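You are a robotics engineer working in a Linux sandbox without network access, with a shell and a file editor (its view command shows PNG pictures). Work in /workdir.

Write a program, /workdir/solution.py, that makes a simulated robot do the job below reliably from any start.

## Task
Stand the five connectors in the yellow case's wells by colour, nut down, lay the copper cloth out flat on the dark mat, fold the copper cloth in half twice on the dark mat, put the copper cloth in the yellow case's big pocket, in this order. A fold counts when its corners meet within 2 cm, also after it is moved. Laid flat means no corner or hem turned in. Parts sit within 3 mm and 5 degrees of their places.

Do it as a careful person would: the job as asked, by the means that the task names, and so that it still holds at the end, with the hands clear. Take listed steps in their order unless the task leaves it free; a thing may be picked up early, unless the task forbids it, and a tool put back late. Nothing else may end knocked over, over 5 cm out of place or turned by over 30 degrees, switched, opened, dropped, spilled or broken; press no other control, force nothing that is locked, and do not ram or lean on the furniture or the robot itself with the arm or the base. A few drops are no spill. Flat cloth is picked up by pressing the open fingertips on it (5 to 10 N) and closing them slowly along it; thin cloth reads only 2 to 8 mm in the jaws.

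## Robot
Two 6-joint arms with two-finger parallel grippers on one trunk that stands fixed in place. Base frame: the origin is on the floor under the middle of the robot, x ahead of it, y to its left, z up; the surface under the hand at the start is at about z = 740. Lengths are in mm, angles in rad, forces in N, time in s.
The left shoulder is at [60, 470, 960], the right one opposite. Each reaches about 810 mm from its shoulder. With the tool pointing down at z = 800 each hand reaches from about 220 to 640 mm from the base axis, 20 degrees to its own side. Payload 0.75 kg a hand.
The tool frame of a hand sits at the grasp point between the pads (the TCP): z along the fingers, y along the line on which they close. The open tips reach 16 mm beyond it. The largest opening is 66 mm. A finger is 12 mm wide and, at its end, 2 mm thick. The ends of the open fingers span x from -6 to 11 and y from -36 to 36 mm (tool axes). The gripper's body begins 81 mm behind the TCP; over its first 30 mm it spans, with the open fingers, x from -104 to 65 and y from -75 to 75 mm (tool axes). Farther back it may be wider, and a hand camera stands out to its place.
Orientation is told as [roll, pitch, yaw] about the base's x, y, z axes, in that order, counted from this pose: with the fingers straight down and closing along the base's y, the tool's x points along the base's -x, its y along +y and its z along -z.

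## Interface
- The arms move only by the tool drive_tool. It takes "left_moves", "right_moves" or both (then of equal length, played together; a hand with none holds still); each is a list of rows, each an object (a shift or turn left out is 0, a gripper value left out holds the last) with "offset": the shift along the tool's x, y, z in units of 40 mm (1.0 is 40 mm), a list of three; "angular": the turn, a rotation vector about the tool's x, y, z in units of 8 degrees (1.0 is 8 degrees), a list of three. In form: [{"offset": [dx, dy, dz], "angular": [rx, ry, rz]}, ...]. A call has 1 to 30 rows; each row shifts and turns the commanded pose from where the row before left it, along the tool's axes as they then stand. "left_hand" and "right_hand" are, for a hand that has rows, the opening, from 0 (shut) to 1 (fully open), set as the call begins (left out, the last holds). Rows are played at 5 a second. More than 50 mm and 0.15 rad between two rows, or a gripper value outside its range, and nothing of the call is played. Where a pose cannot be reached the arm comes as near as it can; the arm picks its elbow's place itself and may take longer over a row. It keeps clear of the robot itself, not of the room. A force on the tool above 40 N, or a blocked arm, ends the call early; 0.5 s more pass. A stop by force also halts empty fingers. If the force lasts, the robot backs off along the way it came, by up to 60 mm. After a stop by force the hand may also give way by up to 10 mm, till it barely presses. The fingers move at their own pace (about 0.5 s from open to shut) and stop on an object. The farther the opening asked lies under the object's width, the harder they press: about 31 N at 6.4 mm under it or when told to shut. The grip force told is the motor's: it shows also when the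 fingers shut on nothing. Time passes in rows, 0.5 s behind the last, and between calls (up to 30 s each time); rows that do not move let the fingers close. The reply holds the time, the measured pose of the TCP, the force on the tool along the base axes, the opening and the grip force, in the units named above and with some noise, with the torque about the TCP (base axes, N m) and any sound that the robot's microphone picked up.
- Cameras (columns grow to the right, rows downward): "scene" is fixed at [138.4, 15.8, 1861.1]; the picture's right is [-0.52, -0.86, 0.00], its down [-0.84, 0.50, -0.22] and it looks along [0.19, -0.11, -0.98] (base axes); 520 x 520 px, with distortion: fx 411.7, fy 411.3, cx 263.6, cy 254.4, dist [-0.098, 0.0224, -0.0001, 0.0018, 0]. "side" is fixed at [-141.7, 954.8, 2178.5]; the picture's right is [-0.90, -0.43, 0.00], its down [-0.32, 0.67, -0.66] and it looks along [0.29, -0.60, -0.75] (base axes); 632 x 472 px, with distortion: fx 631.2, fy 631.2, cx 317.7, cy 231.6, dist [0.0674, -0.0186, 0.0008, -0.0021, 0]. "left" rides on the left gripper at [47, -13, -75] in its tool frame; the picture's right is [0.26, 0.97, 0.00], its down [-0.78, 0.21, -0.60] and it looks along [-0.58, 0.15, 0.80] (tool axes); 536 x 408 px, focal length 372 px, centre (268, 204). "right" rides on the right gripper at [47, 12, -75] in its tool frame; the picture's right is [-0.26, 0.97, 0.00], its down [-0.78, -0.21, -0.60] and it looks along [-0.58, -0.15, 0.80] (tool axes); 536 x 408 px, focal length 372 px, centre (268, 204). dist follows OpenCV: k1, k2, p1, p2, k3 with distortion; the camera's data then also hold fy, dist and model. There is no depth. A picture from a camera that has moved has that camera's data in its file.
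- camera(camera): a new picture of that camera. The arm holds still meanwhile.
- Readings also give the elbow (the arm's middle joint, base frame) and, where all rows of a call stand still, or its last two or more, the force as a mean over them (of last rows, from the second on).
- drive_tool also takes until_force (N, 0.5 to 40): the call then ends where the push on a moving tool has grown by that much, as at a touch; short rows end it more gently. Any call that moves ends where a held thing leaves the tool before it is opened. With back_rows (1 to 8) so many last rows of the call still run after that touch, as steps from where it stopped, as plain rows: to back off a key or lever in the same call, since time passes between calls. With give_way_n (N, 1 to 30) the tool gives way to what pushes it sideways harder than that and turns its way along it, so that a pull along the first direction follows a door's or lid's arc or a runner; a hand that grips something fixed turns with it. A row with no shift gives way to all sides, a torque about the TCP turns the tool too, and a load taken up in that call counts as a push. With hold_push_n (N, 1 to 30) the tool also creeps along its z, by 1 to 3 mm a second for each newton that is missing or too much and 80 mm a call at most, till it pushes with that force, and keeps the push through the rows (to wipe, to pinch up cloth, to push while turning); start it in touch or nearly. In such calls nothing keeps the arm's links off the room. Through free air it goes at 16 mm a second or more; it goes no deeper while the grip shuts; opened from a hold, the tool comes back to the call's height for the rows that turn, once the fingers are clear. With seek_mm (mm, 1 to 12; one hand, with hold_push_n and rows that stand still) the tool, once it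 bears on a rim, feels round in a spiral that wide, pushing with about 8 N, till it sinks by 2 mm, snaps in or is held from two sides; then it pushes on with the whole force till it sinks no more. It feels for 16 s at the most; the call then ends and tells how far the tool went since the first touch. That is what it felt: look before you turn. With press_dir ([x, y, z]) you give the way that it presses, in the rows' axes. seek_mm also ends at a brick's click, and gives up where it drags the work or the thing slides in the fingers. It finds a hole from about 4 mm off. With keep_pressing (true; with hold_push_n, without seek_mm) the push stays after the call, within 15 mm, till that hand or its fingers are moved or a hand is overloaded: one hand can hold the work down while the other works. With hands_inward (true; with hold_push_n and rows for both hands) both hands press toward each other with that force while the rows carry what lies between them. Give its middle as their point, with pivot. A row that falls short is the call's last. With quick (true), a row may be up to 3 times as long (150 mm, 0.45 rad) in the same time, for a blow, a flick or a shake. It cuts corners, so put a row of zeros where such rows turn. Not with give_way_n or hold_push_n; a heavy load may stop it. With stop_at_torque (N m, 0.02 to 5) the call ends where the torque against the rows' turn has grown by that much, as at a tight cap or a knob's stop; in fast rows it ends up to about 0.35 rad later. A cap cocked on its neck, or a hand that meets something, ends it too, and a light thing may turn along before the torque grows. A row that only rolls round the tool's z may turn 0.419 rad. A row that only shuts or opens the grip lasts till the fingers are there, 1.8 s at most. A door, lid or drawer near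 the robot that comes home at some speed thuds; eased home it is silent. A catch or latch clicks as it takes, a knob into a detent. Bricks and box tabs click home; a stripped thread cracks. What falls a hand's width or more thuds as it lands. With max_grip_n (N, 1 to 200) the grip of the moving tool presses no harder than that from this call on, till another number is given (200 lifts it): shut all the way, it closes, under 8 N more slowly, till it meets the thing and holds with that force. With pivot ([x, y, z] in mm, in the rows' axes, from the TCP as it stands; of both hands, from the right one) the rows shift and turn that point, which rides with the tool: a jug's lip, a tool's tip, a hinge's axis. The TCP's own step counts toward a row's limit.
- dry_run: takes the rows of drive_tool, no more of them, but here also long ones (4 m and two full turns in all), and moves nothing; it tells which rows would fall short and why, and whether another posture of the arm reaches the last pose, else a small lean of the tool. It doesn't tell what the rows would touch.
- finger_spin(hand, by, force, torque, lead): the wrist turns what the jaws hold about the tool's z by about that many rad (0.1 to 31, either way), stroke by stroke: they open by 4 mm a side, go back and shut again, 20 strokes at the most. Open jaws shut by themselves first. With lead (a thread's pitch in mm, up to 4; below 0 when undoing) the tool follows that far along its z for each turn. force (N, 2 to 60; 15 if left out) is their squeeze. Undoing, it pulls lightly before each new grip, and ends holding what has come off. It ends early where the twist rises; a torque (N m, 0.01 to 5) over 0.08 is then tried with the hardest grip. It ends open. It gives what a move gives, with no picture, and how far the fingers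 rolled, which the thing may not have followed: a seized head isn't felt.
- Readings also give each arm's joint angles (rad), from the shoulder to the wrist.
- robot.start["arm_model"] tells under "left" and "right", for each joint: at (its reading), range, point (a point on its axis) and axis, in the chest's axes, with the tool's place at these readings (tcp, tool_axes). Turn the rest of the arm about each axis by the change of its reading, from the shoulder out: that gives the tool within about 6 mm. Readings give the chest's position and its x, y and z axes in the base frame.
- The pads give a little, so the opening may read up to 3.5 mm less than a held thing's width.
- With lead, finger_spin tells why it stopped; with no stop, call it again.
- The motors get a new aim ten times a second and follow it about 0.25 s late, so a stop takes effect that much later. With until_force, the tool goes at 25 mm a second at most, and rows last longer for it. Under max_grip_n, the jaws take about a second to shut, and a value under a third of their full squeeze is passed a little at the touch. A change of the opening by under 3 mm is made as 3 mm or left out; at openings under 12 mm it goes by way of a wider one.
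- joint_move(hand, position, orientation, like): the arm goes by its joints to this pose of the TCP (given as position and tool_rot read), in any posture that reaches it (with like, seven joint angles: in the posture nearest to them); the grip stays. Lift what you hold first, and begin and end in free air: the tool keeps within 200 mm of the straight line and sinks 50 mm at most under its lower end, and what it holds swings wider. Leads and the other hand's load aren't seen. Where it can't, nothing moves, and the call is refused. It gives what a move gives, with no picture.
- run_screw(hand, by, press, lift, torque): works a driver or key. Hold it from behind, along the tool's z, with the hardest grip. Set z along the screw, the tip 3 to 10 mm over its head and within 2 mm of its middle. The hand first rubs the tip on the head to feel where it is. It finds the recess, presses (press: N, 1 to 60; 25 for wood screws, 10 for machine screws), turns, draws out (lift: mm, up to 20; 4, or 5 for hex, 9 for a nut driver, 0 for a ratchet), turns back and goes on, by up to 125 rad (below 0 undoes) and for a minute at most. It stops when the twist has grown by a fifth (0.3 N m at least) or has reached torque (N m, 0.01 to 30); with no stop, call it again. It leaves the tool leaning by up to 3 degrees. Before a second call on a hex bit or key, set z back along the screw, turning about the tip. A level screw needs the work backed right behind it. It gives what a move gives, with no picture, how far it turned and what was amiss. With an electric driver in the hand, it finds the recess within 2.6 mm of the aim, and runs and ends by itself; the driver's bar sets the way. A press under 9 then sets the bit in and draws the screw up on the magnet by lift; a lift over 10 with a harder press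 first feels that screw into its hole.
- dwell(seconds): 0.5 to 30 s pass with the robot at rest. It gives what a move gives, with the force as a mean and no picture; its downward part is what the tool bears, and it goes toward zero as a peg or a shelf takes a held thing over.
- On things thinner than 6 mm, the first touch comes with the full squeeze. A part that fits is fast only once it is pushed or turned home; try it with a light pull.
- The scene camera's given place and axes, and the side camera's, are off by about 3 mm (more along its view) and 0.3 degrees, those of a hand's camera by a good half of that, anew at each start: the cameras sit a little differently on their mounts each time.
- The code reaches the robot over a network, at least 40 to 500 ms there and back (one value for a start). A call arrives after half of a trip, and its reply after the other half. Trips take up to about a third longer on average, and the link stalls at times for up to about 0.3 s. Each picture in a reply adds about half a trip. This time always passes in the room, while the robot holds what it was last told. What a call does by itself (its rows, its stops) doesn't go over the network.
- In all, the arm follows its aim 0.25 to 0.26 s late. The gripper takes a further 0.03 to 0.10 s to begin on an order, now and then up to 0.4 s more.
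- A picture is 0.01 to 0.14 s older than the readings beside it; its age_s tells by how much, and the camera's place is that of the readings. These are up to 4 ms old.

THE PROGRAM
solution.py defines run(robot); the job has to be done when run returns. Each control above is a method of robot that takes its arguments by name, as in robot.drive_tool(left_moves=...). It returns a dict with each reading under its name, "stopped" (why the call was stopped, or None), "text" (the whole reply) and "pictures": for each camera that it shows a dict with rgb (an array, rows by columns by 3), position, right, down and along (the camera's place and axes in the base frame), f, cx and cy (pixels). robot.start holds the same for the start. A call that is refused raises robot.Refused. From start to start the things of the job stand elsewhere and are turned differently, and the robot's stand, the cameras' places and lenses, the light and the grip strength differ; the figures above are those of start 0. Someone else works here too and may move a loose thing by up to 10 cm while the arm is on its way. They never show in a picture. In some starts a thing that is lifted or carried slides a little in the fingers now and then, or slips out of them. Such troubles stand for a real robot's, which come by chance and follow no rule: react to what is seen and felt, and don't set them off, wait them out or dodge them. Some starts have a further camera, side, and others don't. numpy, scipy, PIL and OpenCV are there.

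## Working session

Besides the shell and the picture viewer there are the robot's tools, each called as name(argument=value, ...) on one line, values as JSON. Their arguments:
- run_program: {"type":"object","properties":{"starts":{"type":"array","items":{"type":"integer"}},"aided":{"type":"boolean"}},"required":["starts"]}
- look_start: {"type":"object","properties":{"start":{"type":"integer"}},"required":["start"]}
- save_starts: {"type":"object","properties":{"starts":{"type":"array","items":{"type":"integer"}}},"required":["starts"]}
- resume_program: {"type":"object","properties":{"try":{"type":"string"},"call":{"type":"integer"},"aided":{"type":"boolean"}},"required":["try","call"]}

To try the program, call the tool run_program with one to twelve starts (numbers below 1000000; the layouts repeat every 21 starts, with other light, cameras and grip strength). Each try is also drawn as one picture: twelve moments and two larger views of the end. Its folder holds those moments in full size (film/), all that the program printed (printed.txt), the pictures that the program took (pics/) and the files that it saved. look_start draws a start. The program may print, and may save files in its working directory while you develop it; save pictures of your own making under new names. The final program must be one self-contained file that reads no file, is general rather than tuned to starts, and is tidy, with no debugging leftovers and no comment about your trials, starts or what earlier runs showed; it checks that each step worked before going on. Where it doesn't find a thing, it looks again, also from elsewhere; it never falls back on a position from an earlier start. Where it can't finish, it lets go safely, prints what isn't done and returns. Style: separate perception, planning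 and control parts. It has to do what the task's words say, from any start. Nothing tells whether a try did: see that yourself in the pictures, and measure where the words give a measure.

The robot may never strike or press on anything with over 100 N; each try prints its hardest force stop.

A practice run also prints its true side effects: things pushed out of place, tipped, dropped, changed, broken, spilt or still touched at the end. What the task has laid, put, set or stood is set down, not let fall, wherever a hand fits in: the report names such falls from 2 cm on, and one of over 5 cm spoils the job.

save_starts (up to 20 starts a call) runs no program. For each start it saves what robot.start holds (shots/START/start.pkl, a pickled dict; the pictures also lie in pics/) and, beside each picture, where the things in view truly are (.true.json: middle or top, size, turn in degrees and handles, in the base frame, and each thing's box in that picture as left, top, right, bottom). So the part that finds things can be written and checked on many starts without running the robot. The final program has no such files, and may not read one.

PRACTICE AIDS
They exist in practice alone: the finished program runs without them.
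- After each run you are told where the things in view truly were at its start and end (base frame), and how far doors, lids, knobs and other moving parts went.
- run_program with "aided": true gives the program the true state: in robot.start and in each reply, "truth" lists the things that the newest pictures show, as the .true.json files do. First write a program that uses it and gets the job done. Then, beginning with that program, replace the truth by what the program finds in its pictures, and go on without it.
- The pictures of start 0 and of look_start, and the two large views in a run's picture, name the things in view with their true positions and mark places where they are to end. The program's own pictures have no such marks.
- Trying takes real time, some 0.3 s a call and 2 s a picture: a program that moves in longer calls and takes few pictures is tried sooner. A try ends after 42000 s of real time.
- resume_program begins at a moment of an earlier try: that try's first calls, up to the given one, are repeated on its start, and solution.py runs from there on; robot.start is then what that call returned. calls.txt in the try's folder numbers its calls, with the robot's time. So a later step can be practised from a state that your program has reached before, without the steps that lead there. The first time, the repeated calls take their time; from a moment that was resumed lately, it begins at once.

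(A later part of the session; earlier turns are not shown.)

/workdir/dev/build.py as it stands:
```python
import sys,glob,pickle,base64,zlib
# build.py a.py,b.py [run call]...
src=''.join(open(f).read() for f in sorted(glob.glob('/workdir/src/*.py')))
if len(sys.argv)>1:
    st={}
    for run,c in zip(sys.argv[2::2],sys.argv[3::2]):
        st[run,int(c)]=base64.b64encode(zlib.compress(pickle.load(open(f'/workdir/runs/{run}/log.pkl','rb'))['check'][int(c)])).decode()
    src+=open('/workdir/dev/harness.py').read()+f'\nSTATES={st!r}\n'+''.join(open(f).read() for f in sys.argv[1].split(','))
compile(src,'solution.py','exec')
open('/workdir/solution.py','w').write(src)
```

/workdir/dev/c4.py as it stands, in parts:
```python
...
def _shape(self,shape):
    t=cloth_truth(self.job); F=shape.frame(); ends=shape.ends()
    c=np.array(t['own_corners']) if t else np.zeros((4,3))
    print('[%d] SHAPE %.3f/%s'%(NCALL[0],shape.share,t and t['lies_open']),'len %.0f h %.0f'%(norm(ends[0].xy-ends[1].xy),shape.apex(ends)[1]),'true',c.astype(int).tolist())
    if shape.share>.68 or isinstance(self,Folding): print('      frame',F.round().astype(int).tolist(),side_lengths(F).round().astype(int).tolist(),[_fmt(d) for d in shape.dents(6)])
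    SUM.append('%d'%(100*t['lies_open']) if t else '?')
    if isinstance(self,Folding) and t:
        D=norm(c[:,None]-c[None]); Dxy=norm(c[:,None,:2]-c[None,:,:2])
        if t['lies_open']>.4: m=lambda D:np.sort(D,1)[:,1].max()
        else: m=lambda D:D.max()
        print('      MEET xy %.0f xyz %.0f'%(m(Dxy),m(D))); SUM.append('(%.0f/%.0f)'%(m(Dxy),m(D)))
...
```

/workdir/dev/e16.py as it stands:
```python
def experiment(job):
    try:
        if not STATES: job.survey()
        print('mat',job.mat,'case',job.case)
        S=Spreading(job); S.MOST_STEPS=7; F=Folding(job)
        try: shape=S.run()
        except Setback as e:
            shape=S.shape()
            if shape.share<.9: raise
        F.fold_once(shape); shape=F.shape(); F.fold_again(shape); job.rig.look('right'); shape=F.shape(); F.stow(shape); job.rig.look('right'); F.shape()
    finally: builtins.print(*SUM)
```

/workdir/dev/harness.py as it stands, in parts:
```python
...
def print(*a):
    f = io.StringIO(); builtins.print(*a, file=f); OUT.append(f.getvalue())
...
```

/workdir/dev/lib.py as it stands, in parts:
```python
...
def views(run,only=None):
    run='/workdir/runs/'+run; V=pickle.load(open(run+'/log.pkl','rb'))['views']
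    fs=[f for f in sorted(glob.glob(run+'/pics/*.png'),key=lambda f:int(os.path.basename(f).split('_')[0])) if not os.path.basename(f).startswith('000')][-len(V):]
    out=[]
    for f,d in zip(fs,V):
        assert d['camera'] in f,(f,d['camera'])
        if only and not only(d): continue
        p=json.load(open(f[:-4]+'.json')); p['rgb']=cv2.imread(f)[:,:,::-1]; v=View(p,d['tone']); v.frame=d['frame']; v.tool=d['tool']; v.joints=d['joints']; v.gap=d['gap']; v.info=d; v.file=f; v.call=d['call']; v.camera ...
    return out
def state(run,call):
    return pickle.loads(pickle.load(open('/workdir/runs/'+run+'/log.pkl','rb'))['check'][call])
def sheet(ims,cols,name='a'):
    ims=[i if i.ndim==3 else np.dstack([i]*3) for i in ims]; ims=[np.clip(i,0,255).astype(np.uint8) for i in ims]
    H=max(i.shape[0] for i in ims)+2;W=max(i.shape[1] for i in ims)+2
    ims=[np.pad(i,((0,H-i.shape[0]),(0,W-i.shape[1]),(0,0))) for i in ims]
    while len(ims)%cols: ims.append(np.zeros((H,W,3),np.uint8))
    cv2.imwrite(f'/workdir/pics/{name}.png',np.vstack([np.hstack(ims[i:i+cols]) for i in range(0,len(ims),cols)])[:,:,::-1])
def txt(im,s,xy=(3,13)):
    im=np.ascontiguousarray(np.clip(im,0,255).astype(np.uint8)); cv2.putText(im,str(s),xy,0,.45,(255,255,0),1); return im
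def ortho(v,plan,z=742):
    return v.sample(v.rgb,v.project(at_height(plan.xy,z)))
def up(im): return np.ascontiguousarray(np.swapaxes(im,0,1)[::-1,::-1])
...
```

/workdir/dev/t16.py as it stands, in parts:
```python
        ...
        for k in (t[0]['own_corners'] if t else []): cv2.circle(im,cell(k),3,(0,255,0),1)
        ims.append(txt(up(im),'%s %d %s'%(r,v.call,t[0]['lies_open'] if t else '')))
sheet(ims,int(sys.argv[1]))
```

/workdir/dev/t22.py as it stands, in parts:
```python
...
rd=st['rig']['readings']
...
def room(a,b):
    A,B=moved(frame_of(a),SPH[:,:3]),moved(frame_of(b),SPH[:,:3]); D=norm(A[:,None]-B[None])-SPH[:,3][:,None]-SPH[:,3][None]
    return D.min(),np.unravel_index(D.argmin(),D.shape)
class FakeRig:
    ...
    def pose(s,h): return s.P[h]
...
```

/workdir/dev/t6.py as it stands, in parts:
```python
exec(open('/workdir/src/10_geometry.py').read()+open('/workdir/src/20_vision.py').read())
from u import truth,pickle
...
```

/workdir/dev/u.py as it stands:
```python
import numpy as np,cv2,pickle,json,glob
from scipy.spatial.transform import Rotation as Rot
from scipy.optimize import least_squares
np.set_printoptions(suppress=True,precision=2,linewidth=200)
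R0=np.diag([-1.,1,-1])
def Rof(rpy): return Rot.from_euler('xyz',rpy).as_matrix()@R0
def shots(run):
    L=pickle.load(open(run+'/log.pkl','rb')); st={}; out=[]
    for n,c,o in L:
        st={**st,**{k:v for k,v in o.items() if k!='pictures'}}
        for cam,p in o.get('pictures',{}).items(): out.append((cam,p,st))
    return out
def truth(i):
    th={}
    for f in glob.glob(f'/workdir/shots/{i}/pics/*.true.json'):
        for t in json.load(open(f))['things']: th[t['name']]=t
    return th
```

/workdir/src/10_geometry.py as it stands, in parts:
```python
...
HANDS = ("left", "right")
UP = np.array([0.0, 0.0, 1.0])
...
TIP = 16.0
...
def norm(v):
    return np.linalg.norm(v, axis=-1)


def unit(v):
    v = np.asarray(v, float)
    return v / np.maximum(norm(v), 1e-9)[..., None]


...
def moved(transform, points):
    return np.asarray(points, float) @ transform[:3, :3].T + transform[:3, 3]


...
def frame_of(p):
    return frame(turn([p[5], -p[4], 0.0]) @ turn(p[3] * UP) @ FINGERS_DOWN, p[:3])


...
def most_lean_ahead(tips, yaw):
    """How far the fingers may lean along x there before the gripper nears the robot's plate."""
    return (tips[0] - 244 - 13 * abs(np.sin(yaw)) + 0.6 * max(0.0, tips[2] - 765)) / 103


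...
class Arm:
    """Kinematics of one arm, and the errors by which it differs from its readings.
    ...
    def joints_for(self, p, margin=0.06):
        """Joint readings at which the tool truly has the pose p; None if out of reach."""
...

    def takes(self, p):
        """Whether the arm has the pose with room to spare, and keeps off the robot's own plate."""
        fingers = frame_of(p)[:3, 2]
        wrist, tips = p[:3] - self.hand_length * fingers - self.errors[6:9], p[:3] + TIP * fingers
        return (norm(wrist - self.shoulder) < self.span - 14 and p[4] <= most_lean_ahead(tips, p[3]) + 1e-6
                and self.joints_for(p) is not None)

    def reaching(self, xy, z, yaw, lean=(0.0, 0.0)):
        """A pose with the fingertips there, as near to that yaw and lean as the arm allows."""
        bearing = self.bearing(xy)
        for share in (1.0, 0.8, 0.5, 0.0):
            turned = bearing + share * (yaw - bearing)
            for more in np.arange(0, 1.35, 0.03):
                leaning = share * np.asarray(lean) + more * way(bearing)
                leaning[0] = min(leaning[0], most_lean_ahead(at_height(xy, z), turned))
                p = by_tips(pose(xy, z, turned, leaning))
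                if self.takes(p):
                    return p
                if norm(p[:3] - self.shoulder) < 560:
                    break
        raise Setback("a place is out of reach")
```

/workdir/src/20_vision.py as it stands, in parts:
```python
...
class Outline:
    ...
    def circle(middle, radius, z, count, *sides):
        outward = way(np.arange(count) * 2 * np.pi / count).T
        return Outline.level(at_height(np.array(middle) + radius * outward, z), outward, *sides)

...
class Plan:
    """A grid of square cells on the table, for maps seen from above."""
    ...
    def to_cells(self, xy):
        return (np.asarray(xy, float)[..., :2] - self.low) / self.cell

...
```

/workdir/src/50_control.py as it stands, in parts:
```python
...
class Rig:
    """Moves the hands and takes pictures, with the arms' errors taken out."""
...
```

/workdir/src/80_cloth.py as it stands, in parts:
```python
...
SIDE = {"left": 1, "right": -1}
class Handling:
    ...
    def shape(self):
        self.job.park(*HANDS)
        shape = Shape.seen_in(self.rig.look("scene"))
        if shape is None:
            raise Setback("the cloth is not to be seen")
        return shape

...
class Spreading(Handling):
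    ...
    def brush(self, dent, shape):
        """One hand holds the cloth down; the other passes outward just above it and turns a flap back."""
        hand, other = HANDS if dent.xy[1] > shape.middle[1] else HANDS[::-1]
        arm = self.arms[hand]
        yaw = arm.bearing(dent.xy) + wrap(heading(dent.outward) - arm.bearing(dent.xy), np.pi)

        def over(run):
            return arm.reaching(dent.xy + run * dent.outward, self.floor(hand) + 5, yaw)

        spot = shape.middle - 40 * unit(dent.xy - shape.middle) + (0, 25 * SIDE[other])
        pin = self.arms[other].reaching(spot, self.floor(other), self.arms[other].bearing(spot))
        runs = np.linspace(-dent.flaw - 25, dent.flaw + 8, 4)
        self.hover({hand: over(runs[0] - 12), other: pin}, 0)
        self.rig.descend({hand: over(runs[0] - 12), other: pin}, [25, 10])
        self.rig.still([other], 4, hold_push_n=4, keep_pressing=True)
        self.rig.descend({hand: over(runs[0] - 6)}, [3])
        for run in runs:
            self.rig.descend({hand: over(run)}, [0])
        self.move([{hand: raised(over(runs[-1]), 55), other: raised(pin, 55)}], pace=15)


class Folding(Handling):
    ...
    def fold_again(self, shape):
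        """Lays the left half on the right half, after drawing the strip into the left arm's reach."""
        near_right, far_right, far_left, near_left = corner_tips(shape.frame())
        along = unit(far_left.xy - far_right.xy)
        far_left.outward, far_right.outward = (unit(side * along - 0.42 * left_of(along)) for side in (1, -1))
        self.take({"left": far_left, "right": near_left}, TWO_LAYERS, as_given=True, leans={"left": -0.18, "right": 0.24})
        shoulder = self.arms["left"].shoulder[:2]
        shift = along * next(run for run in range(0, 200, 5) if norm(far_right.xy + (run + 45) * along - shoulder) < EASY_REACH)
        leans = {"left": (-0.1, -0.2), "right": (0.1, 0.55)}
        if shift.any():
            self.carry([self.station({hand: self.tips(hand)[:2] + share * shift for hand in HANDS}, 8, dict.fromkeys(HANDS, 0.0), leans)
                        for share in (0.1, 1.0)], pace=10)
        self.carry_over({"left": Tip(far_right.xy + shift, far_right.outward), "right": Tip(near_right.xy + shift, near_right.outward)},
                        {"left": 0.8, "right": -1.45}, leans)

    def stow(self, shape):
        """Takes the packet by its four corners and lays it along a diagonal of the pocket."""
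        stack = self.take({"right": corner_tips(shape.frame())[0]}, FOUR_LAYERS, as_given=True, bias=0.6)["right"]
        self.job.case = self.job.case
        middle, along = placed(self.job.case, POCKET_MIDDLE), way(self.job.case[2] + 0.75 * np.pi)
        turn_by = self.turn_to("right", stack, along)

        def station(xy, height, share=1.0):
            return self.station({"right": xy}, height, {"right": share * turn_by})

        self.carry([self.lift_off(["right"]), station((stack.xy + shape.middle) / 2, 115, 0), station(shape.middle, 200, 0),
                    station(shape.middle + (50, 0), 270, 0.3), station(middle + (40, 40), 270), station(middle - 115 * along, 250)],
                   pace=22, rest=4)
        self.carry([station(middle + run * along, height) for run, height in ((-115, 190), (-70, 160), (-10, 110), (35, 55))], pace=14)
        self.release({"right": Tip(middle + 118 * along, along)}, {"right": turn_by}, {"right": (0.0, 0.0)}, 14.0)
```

```bash
cd /workdir; python3 - <<'E'
s=open('src/10_geometry.py').read()
s=s.replace('''                if norm(p[:3] - self.shoulder) < 560:
                    break
''','''                if self.slack(p) > 110:
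                    break
''')
s=s.replace('''        fingers = frame_of(p)[:3, 2]
        wrist, tips = p[:3] - self.hand_length * fingers - self.errors[6:9], p[:3] + TIP * fingers
        return (norm(wrist - self.shoulder) < self.span - 14 and p[4] <= most_lean_ahead(tips, p[3]) + 1e-6
                and self.joints_for(p) is not None)
''','''        tips = moved(frame_of(p), TIP * UP)
        return self.slack(p) > 14 and p[4] <= most_lean_ahead(tips, p[3]) + 1e-6 and self.joints_for(p) is not None
''')
s=s.replace('''    def takes(self, p):''','''    def slack(self, p):
        """How much farther the arm could stretch in that pose."""
        return self.span - norm(moved(frame_of(p), -self.hand_length * UP) - self.errors[6:9] - self.shoulder)

    def takes(self, p):''')
open('src/10_geometry.py','w').write(s)
s=open('src/80_cloth.py').read()
s=s.replace('leans = {"left": (-0.1, -0.2), "right": (0.1, 0.55)}','leans = {"left": (-0.1, -0.5), "right": (0.1, 0.6)}')
s=s.replace("        self.job.case = self.job.case\n","")
s=s.replace("spot = shape.middle - 40 * unit(dent.xy - shape.middle) + (0, 25 * SIDE[other])","spot = shape.middle - 45 * unit(dent.xy - shape.middle) + (0, 40 * SIDE[other])")
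open('src/80_cloth.py','w').write(s)
E
cd dev; cat >> t22.py <<'E'
for run,c in (('032_start10',273),('032_start10',269),('033_start10',274),('033_start10',269),('033_start10',266)):
    r=state(run,c); rg=Rig.__new__(Rig); rg.__dict__.update(r['rig']); rg.arms={h:Arm(rd['arm_model'][h],np.array(rd['chest position'])) for h in HANDS}
    for h in HANDS: rg.arms[h].errors=r['errors'][h]
    print(run,c,room(rg.pose('left'),rg.pose('right')))
E
python3 t22.py F2 | cut -c1-170
```

```text
(430, -80) 0 F1 room (46, (5, 5), 2) bad [0, 0, 0, 0, 0] jump [34, 0, 4, 5, 1]
(430, -80) 0 F2 room (23, (3, 5), 1) bad [0, 0, 0, 0, 0, 0] jump [37, 0, 10, 4, 2, 3]
     ((36, (7, 5), 1), 0, 37, {'l': ([445, 91, 816], [-23, -10, 2]), 'r': ([298, 94, 816], [45, 11, 8])})
     ((37, (7, 5), 0), 0, 0, {'l': ([447, 91, 771], [-23, -10, 2]), 'r': ([295, 92, 771], [45, 11, 8])})
     ((29, (3, 5), 0), 0, 10, {'l': ([445, 159, 769], [-23, -6, -29]), 'r': ([297, 145, 768], [45, 6, 34])})
     ((23, (3, 5), 1), 0, 4, {'l': ([435, -79, 805], [23, -4, -32]), 'r': ([314, -104, 805], [-38, 6, 34])})
     ((42, (7, 2), 0), 0, 2, {'l': ([430, -98, 780], [23, -1, -36]), 'r': ([321, -127, 780], [-38, 6, 34])})
     ((47, (7, 2), 0), 0, 3, {'l': ([435, -110, 837], [23, 2, -40]), 'r': ([298, -150, 838], [-38, 6, 34])})
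(430, -80) 0 W room (587, (3, 5), 3) bad [0, 0, 0, 0, 0, 0] jump [25, 0, 11, 2, 1, 1]
(430, -80) 0 Lfar room (63, (5, 5), 1) bad [0, 0, 0, 0, 0, 0, 0] jump [34, 0, 9, 8, 8, 5, 1]
(430, -80) 0 Lnear room (88, (5, 5), 1) bad [0, 0, 0, 0, 0, 0, 0] jump [27, 0, 11, 8, 8, 5, 1]
(430, -80) 0 D room (526, (3, 2), 1) bad [0, 0, 0, 0, 0, 0] jump [21, 0, 9, 10, 1, 1]
(430, -80) 0 S room (219, (3, 2), 1) bad [0, 0, 0, 0, 0, 0] jump [25, 0, 5, 6, 3, 1]
(430, -80) 0 B0 room (37, (3, 5), 0) bad [0, 0, 0, 0, 0, 0, 0, 0] jump [37, 1, 0, 0, 1, 1, 1, 1]
(430, -80) 0 B1 room (43, (5, 7), 0) bad [0, 0, 0, 0, 0, 0, 0, 0] jump [38, 1, 0, 0, 0, 0, 0, 1]
(430, -80) 0 B2 room (55, (7, 5), 0) bad [0, 0, 0, 0, 0, 0, 0, 0] jump [34, 1, 0, 0, 0, 0, 0, 1]
(430, -80) 0 B3 room (27, (5, 2), 0) bad [0, 0, 0, 0, 0, 0, 0, 0] jump [28, 1, 0, 0, 1, 1, 1, 1]
(480, -80) 6 F1 room (46, (5, 5), 2) bad [0, 0, 0, 0, 0] jump [33, 0, 3, 5, 2]
(480, -80) 6 F2 room (35, (7, 5), 0) bad [0, 0, 0, 0, 0, 0] jump [38, 0, 11, 4, 2, 3]
     ((35, (7, 5), 1), 0, 38, {'l': ([429, 98, 816], [-17, -10, 1]), 'r': ([283, 85, 814], [51, 10, 9])})
     ((36, (7, 5), 0), 0, 0, {'l': ([431, 98, 771], [-17, -10, 1]), 'r': ([281, 84, 769], [51, 10, 9])})
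     ((35, (7, 5), 0), 0, 11, {'l': ([424, 161, 769], [-17, -6, -29]), 'r': ([276, 132, 768], [51, 6, 34])})
     ((36, (3, 5), 1), 0, 4, {'l': ([438, -77, 805], [29, -4, -31]), 'r': ([320, -114, 805], [-32, 6, 34])})
     ((49, (7, 2), 0), 0, 2, {'l': ([436, -96, 780], [29, 0, -37]), 'r': ([329, -136, 780], [-32, 6, 34])})
     ((54, (7, 2), 0), 0, 3, {'l': ([442, -106, 837], [29, 2, -40]), 'r': ([309, -161, 838], [-32, 6, 34])})
(480, -80) 6 W room (590, (3, 5), 3) bad [0, 0, 0, 0, 0, 0] jump [25, 0, 9, 3, 1, 1]
(480, -80) 6 Lfar room (63, (5, 5), 1) bad [0, 0, 0, 0, 0, 0, 0] jump [33, 0, 10, 8, 8, 5, 1]
(480, -80) 6 Lnear room (135, (5, 7), 1) bad [0, 0, 0, 0, 0, 0, 0] jump [29, 0, 11, 8, 8, 5, 1]
(480, -80) 6 D room (526, (3, 2), 1) bad [0, 0, 0, 0, 0, 0] jump [21, 0, 9, 10, 1, 1]
(480, -80) 6 S room (219, (3, 2), 1) bad [0, 0, 0, 0, 0, 0] jump [25, 0, 5, 6, 3, 1]
(480, -80) 6 B0 room (40, (3, 5), 0) bad [0, 0, 0, 0, 0, 0, 0, 0] jump [35, 1, 0, 0, 1, 1, 1, 1]
(480, -80) 6 B1 room (40, (5, 7), 0) bad [0, 0, 0, 0, 0, 0, 0, 0] jump [38, 1, 1, 0, 0, 0, 1, 1]
(480, -80) 6 B2 room (59, (7, 5), 0) bad [0, 0, 0, 0, 0, 0, 0, 0] jump [36, 1, 0, 0, 1, 0, 0, 1]
(480, -80) 6 B3 room (24, (5, 2), 0) bad [0, 0, 0, 0, 0, 0, 0, 0] jump [29, 1, 0, 0, 1, 1, 1, 1]
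(480, 20) -6 F1 room (46, (5, 5), 2) bad [0, 0, 0, 0, 0] jump [35, 0, 4, 7, 1]
(480, 20) -6 F2 room (12, (3, 5), 1) bad [0, 0, 0, 0, 0, 0] jump [42, 0, 8, 4, 2, 4]
     ((58, (7, 5), 1), 0, 42, {'l': ([459, 126, 816], [-29, -10, 3]), 'r': ([310, 142, 815], [39, 23, 16])})
     ((58, (7, 5), 0), 0, 0, {'l': ([461, 126, 771], [-29, -10, 3]), 'r': ([306, 139, 770], [39, 23, 16])})
     ((17, (3, 5), 0), 0, 8, {'l': ([461, 149, 769], [-29, -6, -29]), 'r': ([312, 149, 768], [39, 6, 34])})
     ((12, (3, 5), 1), 0, 4, {'l': ([426, -86, 805], [17, -4, -32]), 'r': ([305, -99, 805], [-44, 6, 34])})
     ((36, (7, 2), 0), 0, 2, {'l': ([419, -104, 780], [17, -1, -36]), 'r': ([310, -123, 780], [-44, 6, 34])})
     ((42, (7, 2), 0), 0, 4, {'l': ([423, -118, 837], [17, 1, -39]), 'r': ([285, -143, 838], [-44, 6, 34])})
(480, 20) -6 W room (584, (3, 5), 3) bad [0, 0, 0, 0, 0, 0] jump [26, 0, 5, 3, 1, 1]
(480, 20) -6 Lfar room (63, (5, 5), 1) bad [0, 0, 0, 0, 0, 0, 0] jump [35, 1, 10, 7, 6, 5, 1]
(480, 20) -6 Lnear room (133, (7, 5), 1) bad [0, 0, 0, 0, 0, 0, 0] jump [25, 0, 10, 7, 6, 4, 1]
(480, 20) -6 D room (526, (3, 2), 1) bad [0, 0, 0, 0, 0, 0] jump [21, 0, 9, 10, 1, 1]
(480, 20) -6 S room (219, (3, 2), 1) bad [0, 0, 0, 0, 0, 0] jump [25, 0, 4, 7, 3, 1]
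(480, 20) -6 B0 room (27, (3, 5), 0) bad [0, 0, 0, 0, 0, 0, 0, 0] jump [37, 1, 0, 0, 1, 1, 1, 1]
(480, 20) -6 B1 room (48, (5, 7), 0) bad [0, 0, 0, 0, 0, 0, 0, 0] jump [35, 1, 0, 0, 0, 0, 0, 1]
(480, 20) -6 B2 room (43, (7, 5), 0) bad [0, 0, 0, 0, 0, 0, 0, 0] jump [35, 1, 0, 0, 0, 0, 0, 1]
(480, 20) -6 B3 room (30, (5, 2), 0) bad [0, 0, 0, 0, 0, 0, 0, 0] jump [34, 1, 0, 0, 1, 1, 1, 1]
032_start10 273 (np.float64(-4.818522934345403), (np.int64(3), np.int64(7)))
032_start10 269 (np.float64(-21.143894884281337), (np.int64(3), np.int64(7)))
033_start10 274 (np.float64(44.413267896420905), (np.int64(3), np.int64(2)))
033_start10 269 (np.float64(46.98026636347231), (np.int64(3), np.int64(7)))
033_start10 266 (np.float64(19.80893556146117), (np.int64(2), np.int64(2)))
```

```bash
cd /workdir/dev; python3 build.py c4.py,e16.py
```

```text
(no output)
```

run_program(starts=[0,1,2,3,4,5,6,7,8,9,10,11], aided=true)

```text
start 0: the program ran to its end; ended at 451 s after 183 calls; force stops 0; side effects: none; picture: runs/036_start0/film.png
truly, at the start (base frame, mm): red attenuator middle [313.0, -580.0, 768.0], turned -94.0 degrees; orange attenuator middle [222.0, -409.0, 768.0], turned -172.0 degrees; blue attenuator middle [226.0, -301.0, 768.0], turned -99.0 degrees; white finned load middle [253.0, -523.0, 769.0], turned -159.0 degrees; green stub aerial middle [259.0, -344.0, 780.0], turned -52.0 degrees; copper cloth middle [429.0, 304.0, 762.0], its own corners [[524.0, 330.0, 741.0], [429.0, 302.0, 741.0], [327.0, 242.0, 741.0], [506.0, 333.0, 760.0]], 19% lying open; dark mat top [430.0, -30.0, 742.0], turned -90.0 degrees; yellow case's big pocket top [465.0, -375.0, 744.0], turned -90.0 degrees; yellow case middle [435.0, -375.0, 757.0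], turned -90.0 degrees; leaflet middle [777.0, 18.0, 873.0], turned -97.0 degrees
truly, at the end (base frame, mm): red attenuator middle [313.0, -580.0, 768.0], turned -94.0 degrees; orange attenuator middle [222.0, -409.0, 768.0], turned -172.0 degrees; blue attenuator middle [226.0, -301.0, 768.0], turned -99.0 degrees; white finned load middle [253.0, -523.0, 769.0], turned -159.0 degrees; green stub aerial middle [259.0, -344.0, 780.0], turned -52.0 degrees; copper cloth middle [462.0, -381.0, 750.0], its own corners [[401.0, -308.0, 751.0], [415.0, -308.0, 764.0], [384.0, -335.0, 745.0], [417.0, -323.0, 748.0]], 24% lying open; dark mat top [430.0, -30.0, 742.0], turned -90.0 degrees; yellow case's big pocket top [466.0, -375.0, 744.0], turned -90.0 degrees
19 D ! 20 D 34 D 33 S 49 L 94 B 95 F1 46 (48/49) F2 23 (35/43) W 24 (41/45)

start 1: the program ran to its end; ended at 274 s after 128 calls; force stops 0; side effects: shield cloth is still touched; picture: runs/036_start1/film.png
truly, at the start (base frame, mm): red attenuator middle [255.0, -479.0, 768.0], turned -88.0 degrees; orange attenuator middle [253.0, -360.0, 768.0], turned -36.0 degrees; blue attenuator middle [227.0, -282.0, 768.0], turned -95.0 degrees; white finned load middle [350.0, -569.0, 769.0], turned 108.0 degrees; green stub aerial middle [292.0, -560.0, 780.0], turned -145.0 degrees; copper cloth middle [443.0, 336.0, 757.0], its own corners [[533.0, 379.0, 741.0], [437.0, 352.0, 741.0], [334.0, 273.0, 741.0], [510.0, 322.0, 741.0]], 21% lying open; dark mat top [430.0, -30.0, 742.0], turned -90.0 degrees; yellow case's big pocket top [465.0, -375.0, 744.0], turned -90.0 degrees; yellow case middle [435.0, -375.0, 757.0], turned -90.0 degrees
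truly, at the end (base frame, mm): red attenuator middle [255.0, -479.0, 768.0], turned -88.0 degrees; orange attenuator middle [253.0, -360.0, 768.0], turned -36.0 degrees; blue attenuator middle [227.0, -282.0, 768.0], turned -95.0 degrees; white finned load middle [350.0, -569.0, 769.0], turned 108.0 degrees; green stub aerial middle [292.0, -560.0, 780.0], turned -145.0 degrees; copper cloth middle [391.0, -31.0, 747.0], its own corners [[351.0, 139.0, 751.0], [336.0, 120.0, 746.0], [308.0, -194.0, 743.0], [324.0, -157.0, 763.0]], 47% lying open; dark mat top [430.0, -30.0, 742.0], turned -90.0 degrees; yellow case's big pocket top [465.0, -375.0, 744.0], turned -90.0 degrees; leaflet middle [803.0, -68.0, 873.0], turned -94.0 degrees
21 D 37 S 54 L 98 F1 48 (33/38) F2 !
EXCEPTION

start 2: the program ran to its end; ended at 388 s after 184 calls; force stops 0; side effects: none; picture: runs/036_start2/film.png
truly, at the start (base frame, mm): red attenuator middle [251.0, -373.0, 768.0], turned -73.0 degrees; orange attenuator middle [253.0, -451.0, 768.0], turned -97.0 degrees; blue attenuator middle [244.0, -270.0, 768.0], turned -95.0 degrees; white finned load middle [333.0, -562.0, 769.0], turned 32.0 degrees; green stub aerial middle [237.0, -318.0, 780.0], turned 74.0 degrees; copper cloth middle [402.0, 297.0, 759.0], its own corners [[458.0, 384.0, 741.0], [398.0, 311.0, 741.0], [334.0, 197.0, 741.0], [466.0, 361.0, 741.0]], 23% lying open; dark mat top [430.0, -30.0, 742.0], turned -90.0 degrees; yellow case's big pocket top [465.0, -375.0, 744.0], turned -90.0 degrees; yellow case middle [435.0, -375.0, 757.0], turned -90.0 degrees; leaflet middle [789.0, 22.0, 873.0], turned -94.0 degrees
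truly, at the end (base frame, mm): red attenuator middle [251.0, -373.0, 768.0], turned -73.0 degrees; orange attenuator middle [253.0, -451.0, 768.0], turned -97.0 degrees; blue attenuator middle [244.0, -270.0, 768.0], turned -95.0 degrees; white finned load middle [333.0, -562.0, 769.0], turned 32.0 degrees; green stub aerial middle [237.0, -318.0, 780.0], turned 74.0 degrees; copper cloth middle [486.0, -405.0, 757.0], its own corners [[428.0, -371.0, 776.0], [449.0, -323.0, 760.0], [466.0, -352.0, 752.0], [484.0, -381.0, 747.0]], 21% lying open; dark mat top [430.0, -30.0, 742.0], turned -90.0 degrees; yellow case's big pocket top [465.0, -375.0, 744.0], turned -90.0 degrees
23 D 39 S ! 40 S 56 L 96 B 97 F1 46 (53/53) F2 22 (103/104) W 21 (68/69)

start 3: the program ran to its end; ended at 316 s after 144 calls; force stops 0; side effects: none; picture: runs/036_start3/film.png
truly, at the start (base frame, mm): red attenuator middle [417.0, -635.0, 768.0], turned -1.0 degrees; orange attenuator middle [291.0, -512.0, 768.0], turned -87.0 degrees; blue attenuator middle [296.0, -447.0, 768.0], turned 178.0 degrees; white finned load middle [381.0, -587.0, 769.0], turned -72.0 degrees; green stub aerial middle [304.0, -318.0, 780.0], turned 170.0 degrees; copper cloth middle [471.0, 295.0, 761.0], its own corners [[546.0, 360.0, 749.0], [461.0, 302.0, 741.0], [380.0, 218.0, 741.0], [530.0, 288.0, 752.0]], 17% lying open; dark mat top [480.0, -80.0, 742.0], turned -90.0 degrees; yellow case's big pocket top [515.0, -425.0, 744.0], turned -90.0 degrees; yellow case middle [485.0, -425.0, 757.0], turned -90.0 degrees
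truly, at the end (base frame, mm): red attenuator middle [417.0, -635.0, 768.0], turned -1.0 degrees; orange attenuator middle [291.0, -512.0, 768.0], turned -87.0 degrees; blue attenuator middle [296.0, -447.0, 768.0], turned 178.0 degrees; white finned load middle [381.0, -587.0, 769.0], turned -72.0 degrees; green stub aerial middle [304.0, -318.0, 780.0], turned 170.0 degrees; copper cloth middle [379.0, 113.0, 752.0], its own corners [[426.0, -79.0, 743.0], [399.0, 137.0, 741.0], [376.0, 290.0, 741.0], [480.0, 177.0, 762.0]], 41% lying open; dark mat top [480.0, -80.0, 742.0], turned -90.0 degrees; yellow case's big pocket top [515.0, -425.0, 744.0], turned -90.0 degrees
17 D 30 D 49 D 39 D 52 S 50 L ! 22 D 41
EXCEPTION

start 4: the program ran to its end; ended at 310 s after 144 calls; force stops 0; side effects: none; picture: runs/036_start4/film.png
truly, at the start (base frame, mm): red attenuator middle [281.0, -480.0, 768.0], turned -136.0 degrees; orange attenuator middle [445.0, -532.0, 768.0], turned -56.0 degrees; blue attenuator middle [289.0, -280.0, 768.0], turned -80.0 degrees; white finned load middle [378.0, -529.0, 769.0], turned -111.0 degrees; green stub aerial middle [286.0, -369.0, 780.0], turned -108.0 degrees; copper cloth middle [451.0, 274.0, 759.0], its own corners [[503.0, 358.0, 750.0], [448.0, 287.0, 741.0], [364.0, 184.0, 741.0], [534.0, 336.0, 741.0]], 24% lying open; dark mat top [480.0, -30.0, 742.0], turned -90.0 degrees; yellow case's big pocket top [515.0, -375.0, 744.0], turned -90.0 degrees; yellow case middle [485.0, -375.0, 757.0], turned -90.0 degrees
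truly, at the end (base frame, mm): red attenuator middle [281.0, -480.0, 768.0], turned -136.0 degrees; orange attenuator middle [445.0, -532.0, 768.0], turned -56.0 degrees; blue attenuator middle [289.0, -280.0, 768.0], turned -80.0 degrees; white finned load middle [378.0, -529.0, 769.0], turned -111.0 degrees; green stub aerial middle [286.0, -369.0, 780.0], turned -108.0 degrees; copper cloth middle [518.0, -381.0, 748.0], its own corners [[443.0, -335.0, 748.0], [469.0, -313.0, 766.0], [457.0, -309.0, 745.0], [447.0, -328.0, 747.0]], 24% lying open; dark mat top [480.0, -30.0, 742.0], turned -90.0 degrees; yellow case's big pocket top [515.0, -375.0, 744.0], turned -90.0 degrees
24 D 38 S 64 L 98 F1 45 (40/41) F2 23 (42/43) W 24 (34/39)

start 5: the program ran to its end; ended at 247 s after 124 calls; force stops 0; side effects: shield cloth is still touched; picture: runs/036_start5/film.png
truly, at the start (base frame, mm): red attenuator middle [241.0, -361.0, 768.0], turned -16.0 degrees; orange attenuator middle [259.0, -409.0, 768.0], turned -100.0 degrees; blue attenuator middle [241.0, -274.0, 768.0], turned -85.0 degrees; white finned load middle [241.0, -494.0, 769.0], turned 85.0 degrees; green stub aerial middle [238.0, -315.0, 780.0], turned -85.0 degrees; copper cloth middle [439.0, 307.0, 761.0], its own corners [[519.0, 359.0, 741.0], [435.0, 323.0, 741.0], [351.0, 230.0, 741.0], [489.0, 298.0, 741.0]], 19% lying open; dark mat top [430.0, -30.0, 742.0], turned -90.0 degrees; yellow case's big pocket top [465.0, -375.0, 744.0], turned -90.0 degrees; yellow case middle [435.0, -375.0, 757.0], turned -90.0 degrees; leaflet middle [751.0, -135.0, 873.0], turned -89.0 degrees
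truly, at the end (base frame, mm): red attenuator middle [241.0, -361.0, 768.0], turned -16.0 degrees; orange attenuator middle [259.0, -409.0, 768.0], turned -100.0 degrees; blue attenuator middle [241.0, -274.0, 768.0], turned -85.0 degrees; white finned load middle [241.0, -494.0, 769.0], turned 85.0 degrees; green stub aerial middle [238.0, -315.0, 780.0], turned -85.0 degrees; copper cloth middle [459.0, -36.0, 747.0], its own corners [[649.0, 95.0, 743.0], [330.0, 133.0, 743.0], [289.0, -183.0, 747.0], [538.0, -187.0, 781.0]], 90% lying open; dark mat top [430.0, -30.0, 742.0], turned -90.0 degrees; yellow case's big pocket top [465.0, -375.0, 744.0], turned -90.0 degrees; leaflet middle [751.0, -135.0, 873.0], turned -89.0 degrees; yellow case middle [435.0, -375.0, 757.0], turned -90.0 degrees
19 D 42 S 52 L 93 B 94 F1 !
EXCEPTION

start 6: the program ran to its end; ended at 227 s after 112 calls; force stops 0; side effects: shield cloth is still touched; picture: runs/036_start6/film.png
truly, at the start (base frame, mm): red attenuator middle [363.0, -630.0, 768.0], turned 31.0 degrees; orange attenuator middle [332.0, -526.0, 768.0], turned -166.0 degrees; blue attenuator middle [253.0, -270.0, 768.0], turned -111.0 degrees; white finned load middle [235.0, -417.0, 769.0], turned 37.0 degrees; green stub aerial middle [257.0, -331.0, 780.0], turned -91.0 degrees; copper cloth middle [365.0, 285.0, 761.0], its own corners [[471.0, 327.0, 760.0], [373.0, 290.0, 741.0], [246.0, 245.0, 741.0], [435.0, 310.0, 766.0]], 21% lying open; dark mat top [430.0, -30.0, 742.0], turned -90.0 degrees; yellow case's big pocket top [465.0, -375.0, 744.0], turned -90.0 degrees; yellow case middle [435.0, -375.0, 757.0], turned -90.0 degrees
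truly, at the end (base frame, mm): red attenuator middle [363.0, -630.0, 768.0], turned 31.0 degrees; orange attenuator middle [332.0, -526.0, 768.0], turned -166.0 degrees; blue attenuator middle [253.0, -270.0, 768.0], turned -111.0 degrees; white finned load middle [235.0, -417.0, 769.0], turned 37.0 degrees; green stub aerial middle [257.0, -331.0, 780.0], turned -91.0 degrees; copper cloth middle [481.0, -24.0, 744.0], its own corners [[639.0, 127.0, 749.0], [337.0, 140.0, 748.0], [308.0, -173.0, 744.0], [614.0, -174.0, 743.0]], 96% lying open; dark mat top [430.0, -30.0, 742.0], turned -90.0 degrees; leaflet middle [807.0, -34.0, 873.0], turned -92.0 degrees; yellow case middle [435.0, -375.0, 757.0], turned -90.0 degrees; carton of tripod heads middle [850.0, 464.0, 787.0], turned -89.0 degrees
21 D 41 S 53 L 99 F1 !
EXCEPTION

start 7: the program ran to its end; ended at 432 s after 191 calls; force stops 0; side effects: none; picture: runs/036_start7/film.png
truly, at the start (base frame, mm): red attenuator middle [284.0, -481.0, 768.0], turned 99.0 degrees; orange attenuator middle [291.0, -554.0, 768.0], turned 72.0 degrees; blue attenuator middle [291.0, -317.0, 768.0], turned 33.0 degrees; white finned load middle [342.0, -613.0, 769.0], turned 69.0 degrees; green stub aerial middle [286.0, -374.0, 780.0], turned -111.0 degrees; copper cloth middle [446.0, 298.0, 762.0], its own corners [[521.0, 363.0, 744.0], [442.0, 302.0, 741.0], [377.0, 201.0, 741.0], [519.0, 336.0, 742.0]], 19% lying open; dark mat top [480.0, -80.0, 742.0], turned -90.0 degrees; yellow case's big pocket top [515.0, -425.0, 744.0], turned -90.0 degrees; yellow case middle [485.0, -425.0, 757.0], turned -90.0 degrees
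truly, at the end (base frame, mm): red attenuator middle [284.0, -481.0, 768.0], turned 99.0 degrees; orange attenuator middle [291.0, -554.0, 768.0], turned 72.0 degrees; blue attenuator middle [291.0, -317.0, 768.0], turned 33.0 degrees; white finned load middle [342.0, -613.0, 769.0], turned 69.0 degrees; green stub aerial middle [286.0, -374.0, 780.0], turned -111.0 degrees; copper cloth middle [559.0, -439.0, 760.0], its own corners [[520.0, -457.0, 760.0], [451.0, -359.0, 745.0], [626.0, -501.0, 745.0], [625.0, -322.0, 745.0]], 28% lying open; dark mat top [480.0, -80.0, 742.0], turned -90.0 degrees; yellow case's big pocket top [515.0, -425.0, 744.0], turned -90.0 degrees; yellow case middle [485.0, -425.0, 757.0], turned -90.0 degrees
19 D 33 D 48 L 88 L 98 B 99 F1 50 (27/35) F2 26 (157/158) W 28 (225/225)

start 8: the program ran to its end; ended at 454 s after 202 calls; force stops 1, the hardest at 50 N; side effects: none; picture: runs/036_start8/film.png
truly, at the start (base frame, mm): red attenuator middle [316.0, -553.0, 768.0], turned 145.0 degrees; orange attenuator middle [228.0, -382.0, 768.0], turned -102.0 degrees; blue attenuator middle [251.0, -270.0, 768.0], turned -72.0 degrees; white finned load middle [248.0, -507.0, 769.0], turned -63.0 degrees; green stub aerial middle [252.0, -315.0, 780.0], turned -121.0 degrees; copper cloth middle [384.0, 288.0, 761.0], its own corners [[430.0, 375.0, 753.0], [382.0, 299.0, 741.0], [318.0, 186.0, 741.0], [440.0, 306.0, 748.0]], 20% lying open; dark mat top [430.0, -30.0, 742.0], turned -90.0 degrees; yellow case's big pocket top [465.0, -375.0, 744.0], turned -90.0 degrees; yellow case middle [435.0, -375.0, 757.0], turned -90.0 degrees
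truly, at the end (base frame, mm): red attenuator middle [316.0, -553.0, 768.0], turned 145.0 degrees; orange attenuator middle [228.0, -382.0, 768.0], turned -102.0 degrees; blue attenuator middle [251.0, -270.0, 768.0], turned -72.0 degrees; white finned load middle [248.0, -507.0, 769.0], turned -63.0 degrees; green stub aerial middle [252.0, -315.0, 780.0], turned -121.0 degrees; copper cloth middle [522.0, -376.0, 759.0], its own corners [[429.0, -320.0, 745.0], [430.0, -384.0, 754.0], [446.0, -277.0, 753.0], [436.0, -366.0, 748.0]], 29% lying open; dark mat top [430.0, -30.0, 742.0], turned -90.0 degrees; yellow case's big pocket top [465.0, -375.0, 744.0], turned -90.0 degrees
20 D 33 S 53 L 97 B 100 B 100 L 99 F1 50 (23/23) F2 28 (83/85) W 28 (108/108)

start 9: the program ran to its end; ended at 314 s after 138 calls; force stops 0; side effects: none; picture: runs/036_start9/film.png
truly, at the start (base frame, mm): red attenuator middle [290.0, -597.0, 768.0], turned -3.0 degrees; orange attenuator middle [230.0, -367.0, 768.0], turned 110.0 degrees; blue attenuator middle [242.0, -275.0, 768.0], turned -104.0 degrees; white finned load middle [339.0, -549.0, 769.0], turned -81.0 degrees; green stub aerial middle [232.0, -323.0, 780.0], turned -105.0 degrees; copper cloth middle [467.0, 310.0, 759.0], its own corners [[514.0, 401.0, 744.0], [465.0, 325.0, 741.0], [407.0, 205.0, 741.0], [538.0, 373.0, 741.0]], 23% lying open; dark mat top [430.0, -30.0, 742.0], turned -90.0 degrees; yellow case's big pocket top [465.0, -375.0, 744.0], turned -90.0 degrees; yellow case middle [435.0, -375.0, 757.0], turned -90.0 degrees
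truly, at the end (base frame, mm): red attenuator middle [290.0, -597.0, 768.0], turned -3.0 degrees; orange attenuator middle [230.0, -367.0, 768.0], turned 110.0 degrees; blue attenuator middle [242.0, -275.0, 768.0], turned -104.0 degrees; white finned load middle [339.0, -549.0, 769.0], turned -81.0 degrees; green stub aerial middle [232.0, -323.0, 780.0], turned -105.0 degrees; copper cloth middle [455.0, -8.0, 743.0], its own corners [[602.0, 162.0, 743.0], [615.0, -150.0, 752.0], [306.0, -181.0, 743.0], [288.0, 138.0, 743.0]], 100% lying open; dark mat top [430.0, -30.0, 742.0], turned -90.0 degrees; yellow case's big pocket top [465.0, -375.0, 744.0], turned -90.0 degrees; leaflet middle [789.0, -180.0, 873.0], turned -82.0 degrees; yellow case middle [435.0, -375.0, 757.0], turned -90.0 degrees; carton of tripod heads middle [850.0, 464.0, 787.0], turned -89.0 degrees
23 D 37 S 49 L 93 L 98 B 100 B 100 F1 !
EXCEPTION

start 10: the program ran to its end; ended at 275 s after 131 calls; force stops 0; side effects: shield cloth is still touched; picture: runs/036_start10/film.png
truly, at the start (base frame, mm): red attenuator middle [260.0, -393.0, 768.0], turned -94.0 degrees; orange attenuator middle [312.0, -530.0, 768.0], turned 177.0 degrees; blue attenuator middle [239.0, -267.0, 768.0], turned -89.0 degrees; white finned load middle [295.0, -594.0, 769.0], turned 68.0 degrees; green stub aerial middle [258.0, -348.0, 780.0], turned -85.0 degrees; copper cloth middle [457.0, 287.0, 759.0], its own corners [[514.0, 366.0, 754.0], [463.0, 298.0, 741.0], [391.0, 175.0, 743.0], [511.0, 325.0, 747.0]], 21% lying open; dark mat top [430.0, -30.0, 742.0], turned -90.0 degrees; yellow case's big pocket top [465.0, -375.0, 744.0], turned -90.0 degrees; yellow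 case middle [435.0, -375.0, 757.0], turned -90.0 degrees
truly, at the end (base frame, mm): red attenuator middle [260.0, -393.0, 768.0], turned -94.0 degrees; orange attenuator middle [312.0, -530.0, 768.0], turned 177.0 degrees; blue attenuator middle [239.0, -267.0, 768.0], turned -89.0 degrees; white finned load middle [295.0, -594.0, 769.0], turned 68.0 degrees; green stub aerial middle [258.0, -348.0, 780.0], turned -85.0 degrees; copper cloth middle [359.0, -26.0, 747.0], its own corners [[319.0, 139.0, 743.0], [297.0, -185.0, 743.0], [329.0, -171.0, 746.0], [340.0, 104.0, 745.0]], 40% lying open; dark mat top [430.0, -30.0, 742.0], turned -90.0 degrees; yellow case's big pocket top [465.0, -375.0, 744.0], turned -90.0 degrees
21 D 41 S 52 L 97 B 94 F1 42 (53/53) F2 !
EXCEPTION

start 11: the program ran to its end; ended at 376 s after 161 calls; force stops 0; side effects: none; picture: runs/036_start11/film.png
truly, at the start (base frame, mm): red attenuator middle [337.0, -535.0, 768.0], turned -47.0 degrees; orange attenuator middle [242.0, -434.0, 768.0], turned 10.0 degrees; blue attenuator middle [241.0, -276.0, 768.0], turned -82.0 degrees; white finned load middle [252.0, -501.0, 769.0], turned -94.0 degrees; green stub aerial middle [251.0, -336.0, 780.0], turned -102.0 degrees; copper cloth middle [482.0, 247.0, 759.0], its own corners [[527.0, 341.0, 746.0], [482.0, 265.0, 741.0], [417.0, 141.0, 743.0], [543.0, 295.0, 741.0]], 22% lying open; dark mat top [430.0, -30.0, 742.0], turned -90.0 degrees; yellow case's big pocket top [465.0, -375.0, 744.0], turned -90.0 degrees; yellow case middle [435.0, -375.0, 757.0], turned -90.0 degrees
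truly, at the end (base frame, mm): red attenuator middle [337.0, -535.0, 768.0], turned -47.0 degrees; orange attenuator middle [242.0, -434.0, 768.0], turned 10.0 degrees; blue attenuator middle [241.0, -276.0, 768.0], turned -82.0 degrees; white finned load middle [252.0, -501.0, 769.0], turned -94.0 degrees; green stub aerial middle [251.0, -336.0, 780.0], turned -102.0 degrees; copper cloth middle [512.0, -383.0, 763.0], its own corners [[371.0, -350.0, 760.0], [520.0, -426.0, 745.0], [487.0, -266.0, 749.0], [490.0, -361.0, 759.0]], 28% lying open; dark mat top [430.0, -30.0, 742.0], turned -90.0 degrees; yellow case's big pocket top [465.0, -375.0, 744.0], turned -90.0 degrees
22 D 41 S 51 L 98 F1 46 (64/69) F2 21 (73/76) W 28 (167/168)
```

```bash
ls /workdir/runs | tail -3
```

```text
036_start7
036_start8
036_start9
```

```bash
cd /workdir/runs; for i in 1 5 6 9 10; do echo "== $i"; sed -n '/FOLD_ONCE/,$p' 036_start$i/log.txt | grep -v "^  File\|^    [a-zA-Z]\|Traceback\|text: \['stop" | cut -c1-260; done
```

```text
== 1
[87] FOLD_ONCE 
   pinch 38 [('l', [-1, -7, 4], 'yaw -45 lean 22', 0.0), ('r', [-3, 6, 2], 'yaw 43 lean 10', 0.0)]
   pinch 46 [('l', [3, -12, 2], 'yaw -45 lean 22', 1.8), ('r', [3, 11, 1], 'yaw 43 lean 10', 2.4)]
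   released {l:Tip([300, 122],135,f0) r:Tip([295, -188],-136,f0)}
[111] SHAPE 0.492/0.48 len 361 h 140 true [[338, 115, 749], [327, 131, 747], [308, -194, 743], [332, -172, 763]]
      frame [[307, -195], [473, -198], [475, 112], [320, 138]] [165, 310, 157, 333] ['Tip([465, 98],55,f18)', 'Tip([326, 129],123,f10)']
      MEET xy 33 xyz 38
[111] FOLD_AGAIN 
   pinch 48 [('l', [0, -7, -1], 'yaw -23 lean 9', 0.0), ('r', [9, 6, 2], 'yaw 39 lean 22', 1.4)]
   pinch 58 [('l', [12, 14, -2], 'yaw -23 lean 9', 0.0)]
   SETBACK the fingers get no hold on the cloth
 experiment(job)
<run_path>.Setback: the fingers get no hold on the cloth

== 5
[99] FOLD_ONCE 
   pinch 38 [('l', [-3, -10, 3], 'yaw -48 lean 21', 0.0), ('r', [-5, 12, -1], 'yaw 41 lean 2', 2.0)]
   pinch 46 [('l', [5, -13, 2], 'yaw -48 lean 21', 0.0)]
   pinch 56 [('l', [-2, -15, 1], 'yaw -48 lean 19', 1.8)]
  [124] stopped: stopped in row 6 (left hand): the held thing left the tool; the commanded pose is now the measured one
   SETBACK stopped in row 6 (left hand): the held thing left the tool; the commanded pose is now the measured one
=f(self,*a,**k)
<run_path>.Setback: stopped in row 6 (left hand): the held thing left the tool; the commanded pose is now the measured one

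== 6
[87] FOLD_ONCE 
   pinch 38 [('l', [-2, -5, 6], 'yaw -46 lean 22', 0.0), ('r', [1, 7, 2], 'yaw 44 lean 10', 2.1)]
   pinch 46 [('l', [6, -15, 4], 'yaw -46 lean 21', 0.0)]
   pinch 56 [('l', [6, -10, 2], 'yaw -46 lean 21', 0.0)]
   SETBACK the fingers get no hold on the cloth
 last):
<run_path>.Setback: the fingers get no hold on the cloth

== 9
[129] FOLD_ONCE 
   pinch 38 [('l', [1, -8, 0], 'yaw -42 lean 9', 0.0), ('r', [-3, 7, 1], 'yaw 48 lean 16', 0.0)]
  [138] stopped: stopped in row 2 (left hand): the held thing left the tool; the commanded pose is now the measured one
   SETBACK stopped in row 2 (left hand): the held thing left the tool; the commanded pose is now the measured one
_once(shape); shape=F.shape(); F.fold_again(shape); job.rig.look('right'); shape=F.shape(); F.stow(shape); job.rig.look('right'); F.shape()
<run_path>.Setback: stopped in row 2 (left hand): the held thing left the tool; the commanded pose is now the measured one

== 10
[99] FOLD_ONCE 
   pinch 38 [('l', [-2, -8, 4], 'yaw -47 lean 19', 0.2), ('r', [-3, 12, 2], 'yaw 44 lean 5', 2.3)]
   pinch 46 [('l', [5, -14, 3], 'yaw -47 lean 19', 2.1)]
   released {l:Tip([297, 136],133,f0) r:Tip([298, -188],-135,f0)}
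[122] SHAPE 0.428/0.42 len 368 h 130 true [[318, 139, 745], [297, -186, 743], [304, -196, 765], [339, 90, 745]]
      frame [[286, -200], [429, -194], [440, 134], [317, 142]] [144, 327, 123, 344] ['Tip([429, 130],19,f11)', 'Tip([301, -98],176,f7)']
      MEET xy 53 xyz 53
[122] FOLD_AGAIN 
   pinch 48 [('l', [5, 3, -3], 'yaw -25 lean 11', 0.0), ('r', [9, 8, 5], 'yaw 40 lean 21', 1.5)]
  [131] stopped: stopped in row 2 (left hand): the held thing left the tool; the commanded pose is now the measured one
   SETBACK stopped in row 2 (left hand): the held thing left the tool; the commanded pose is now the measured one
 job.rig.look('right'); shape=F.shape(); F.stow(shape); job.rig.look('right'); F.shape()
<run_path>.Setback: stopped in row 2 (left hand): the held thing left the tool; the commanded pose is now the measured one
```

```bash
cd /workdir/dev; cat > t23.py <<'E'
from lib import *
# t23.py glob cols skip : parked scene views of every start, from the first open one on
ims=[]; pl=Plan((230,-520),(680,250),2.3); cols=int(sys.argv[2]); first=sys.argv[3]
for r in sorted(glob.glob('/workdir/runs/'+sys.argv[1]),key=lambda r:int(r.split('start')[1])):
    log=open(r+'/log.txt').read(); r=os.path.basename(r)
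    if first not in log: continue
    lo=int(log[:log.index(first)].split('[')[-1].split(']')[0])
    V=views(r,lambda d:d['call']>=lo and d['camera']=='scene' and d['poses']['left'][1]>600 and d['poses']['right'][1]<-600)[:cols]
    row=[]
    for v in V:
        im=np.clip(ortho(v,pl)*1.5,0,255).astype(np.uint8); cell=lambda p:tuple(np.rint(pl.to_cells(p)).astype(int))
        t=[t for t in v.info['truth'] or [] if 'cloth' in t['name']]
        for c in (t[0]['own_corners'] if t else []): cv2.circle(im,cell(c),2,(0,255,0),1)
        row.append(txt(up(im),'%s %d %s'%(r.split('start')[1],v.call,t[0]['lies_open'] if t else '')))
    ims+=row+[np.zeros((5,5,3))]*(-len(row)%cols)
sheet(ims,cols)
E
python3 t23.py '036_*' 4 FOLD_ONCE
```

```text
(no output)
```

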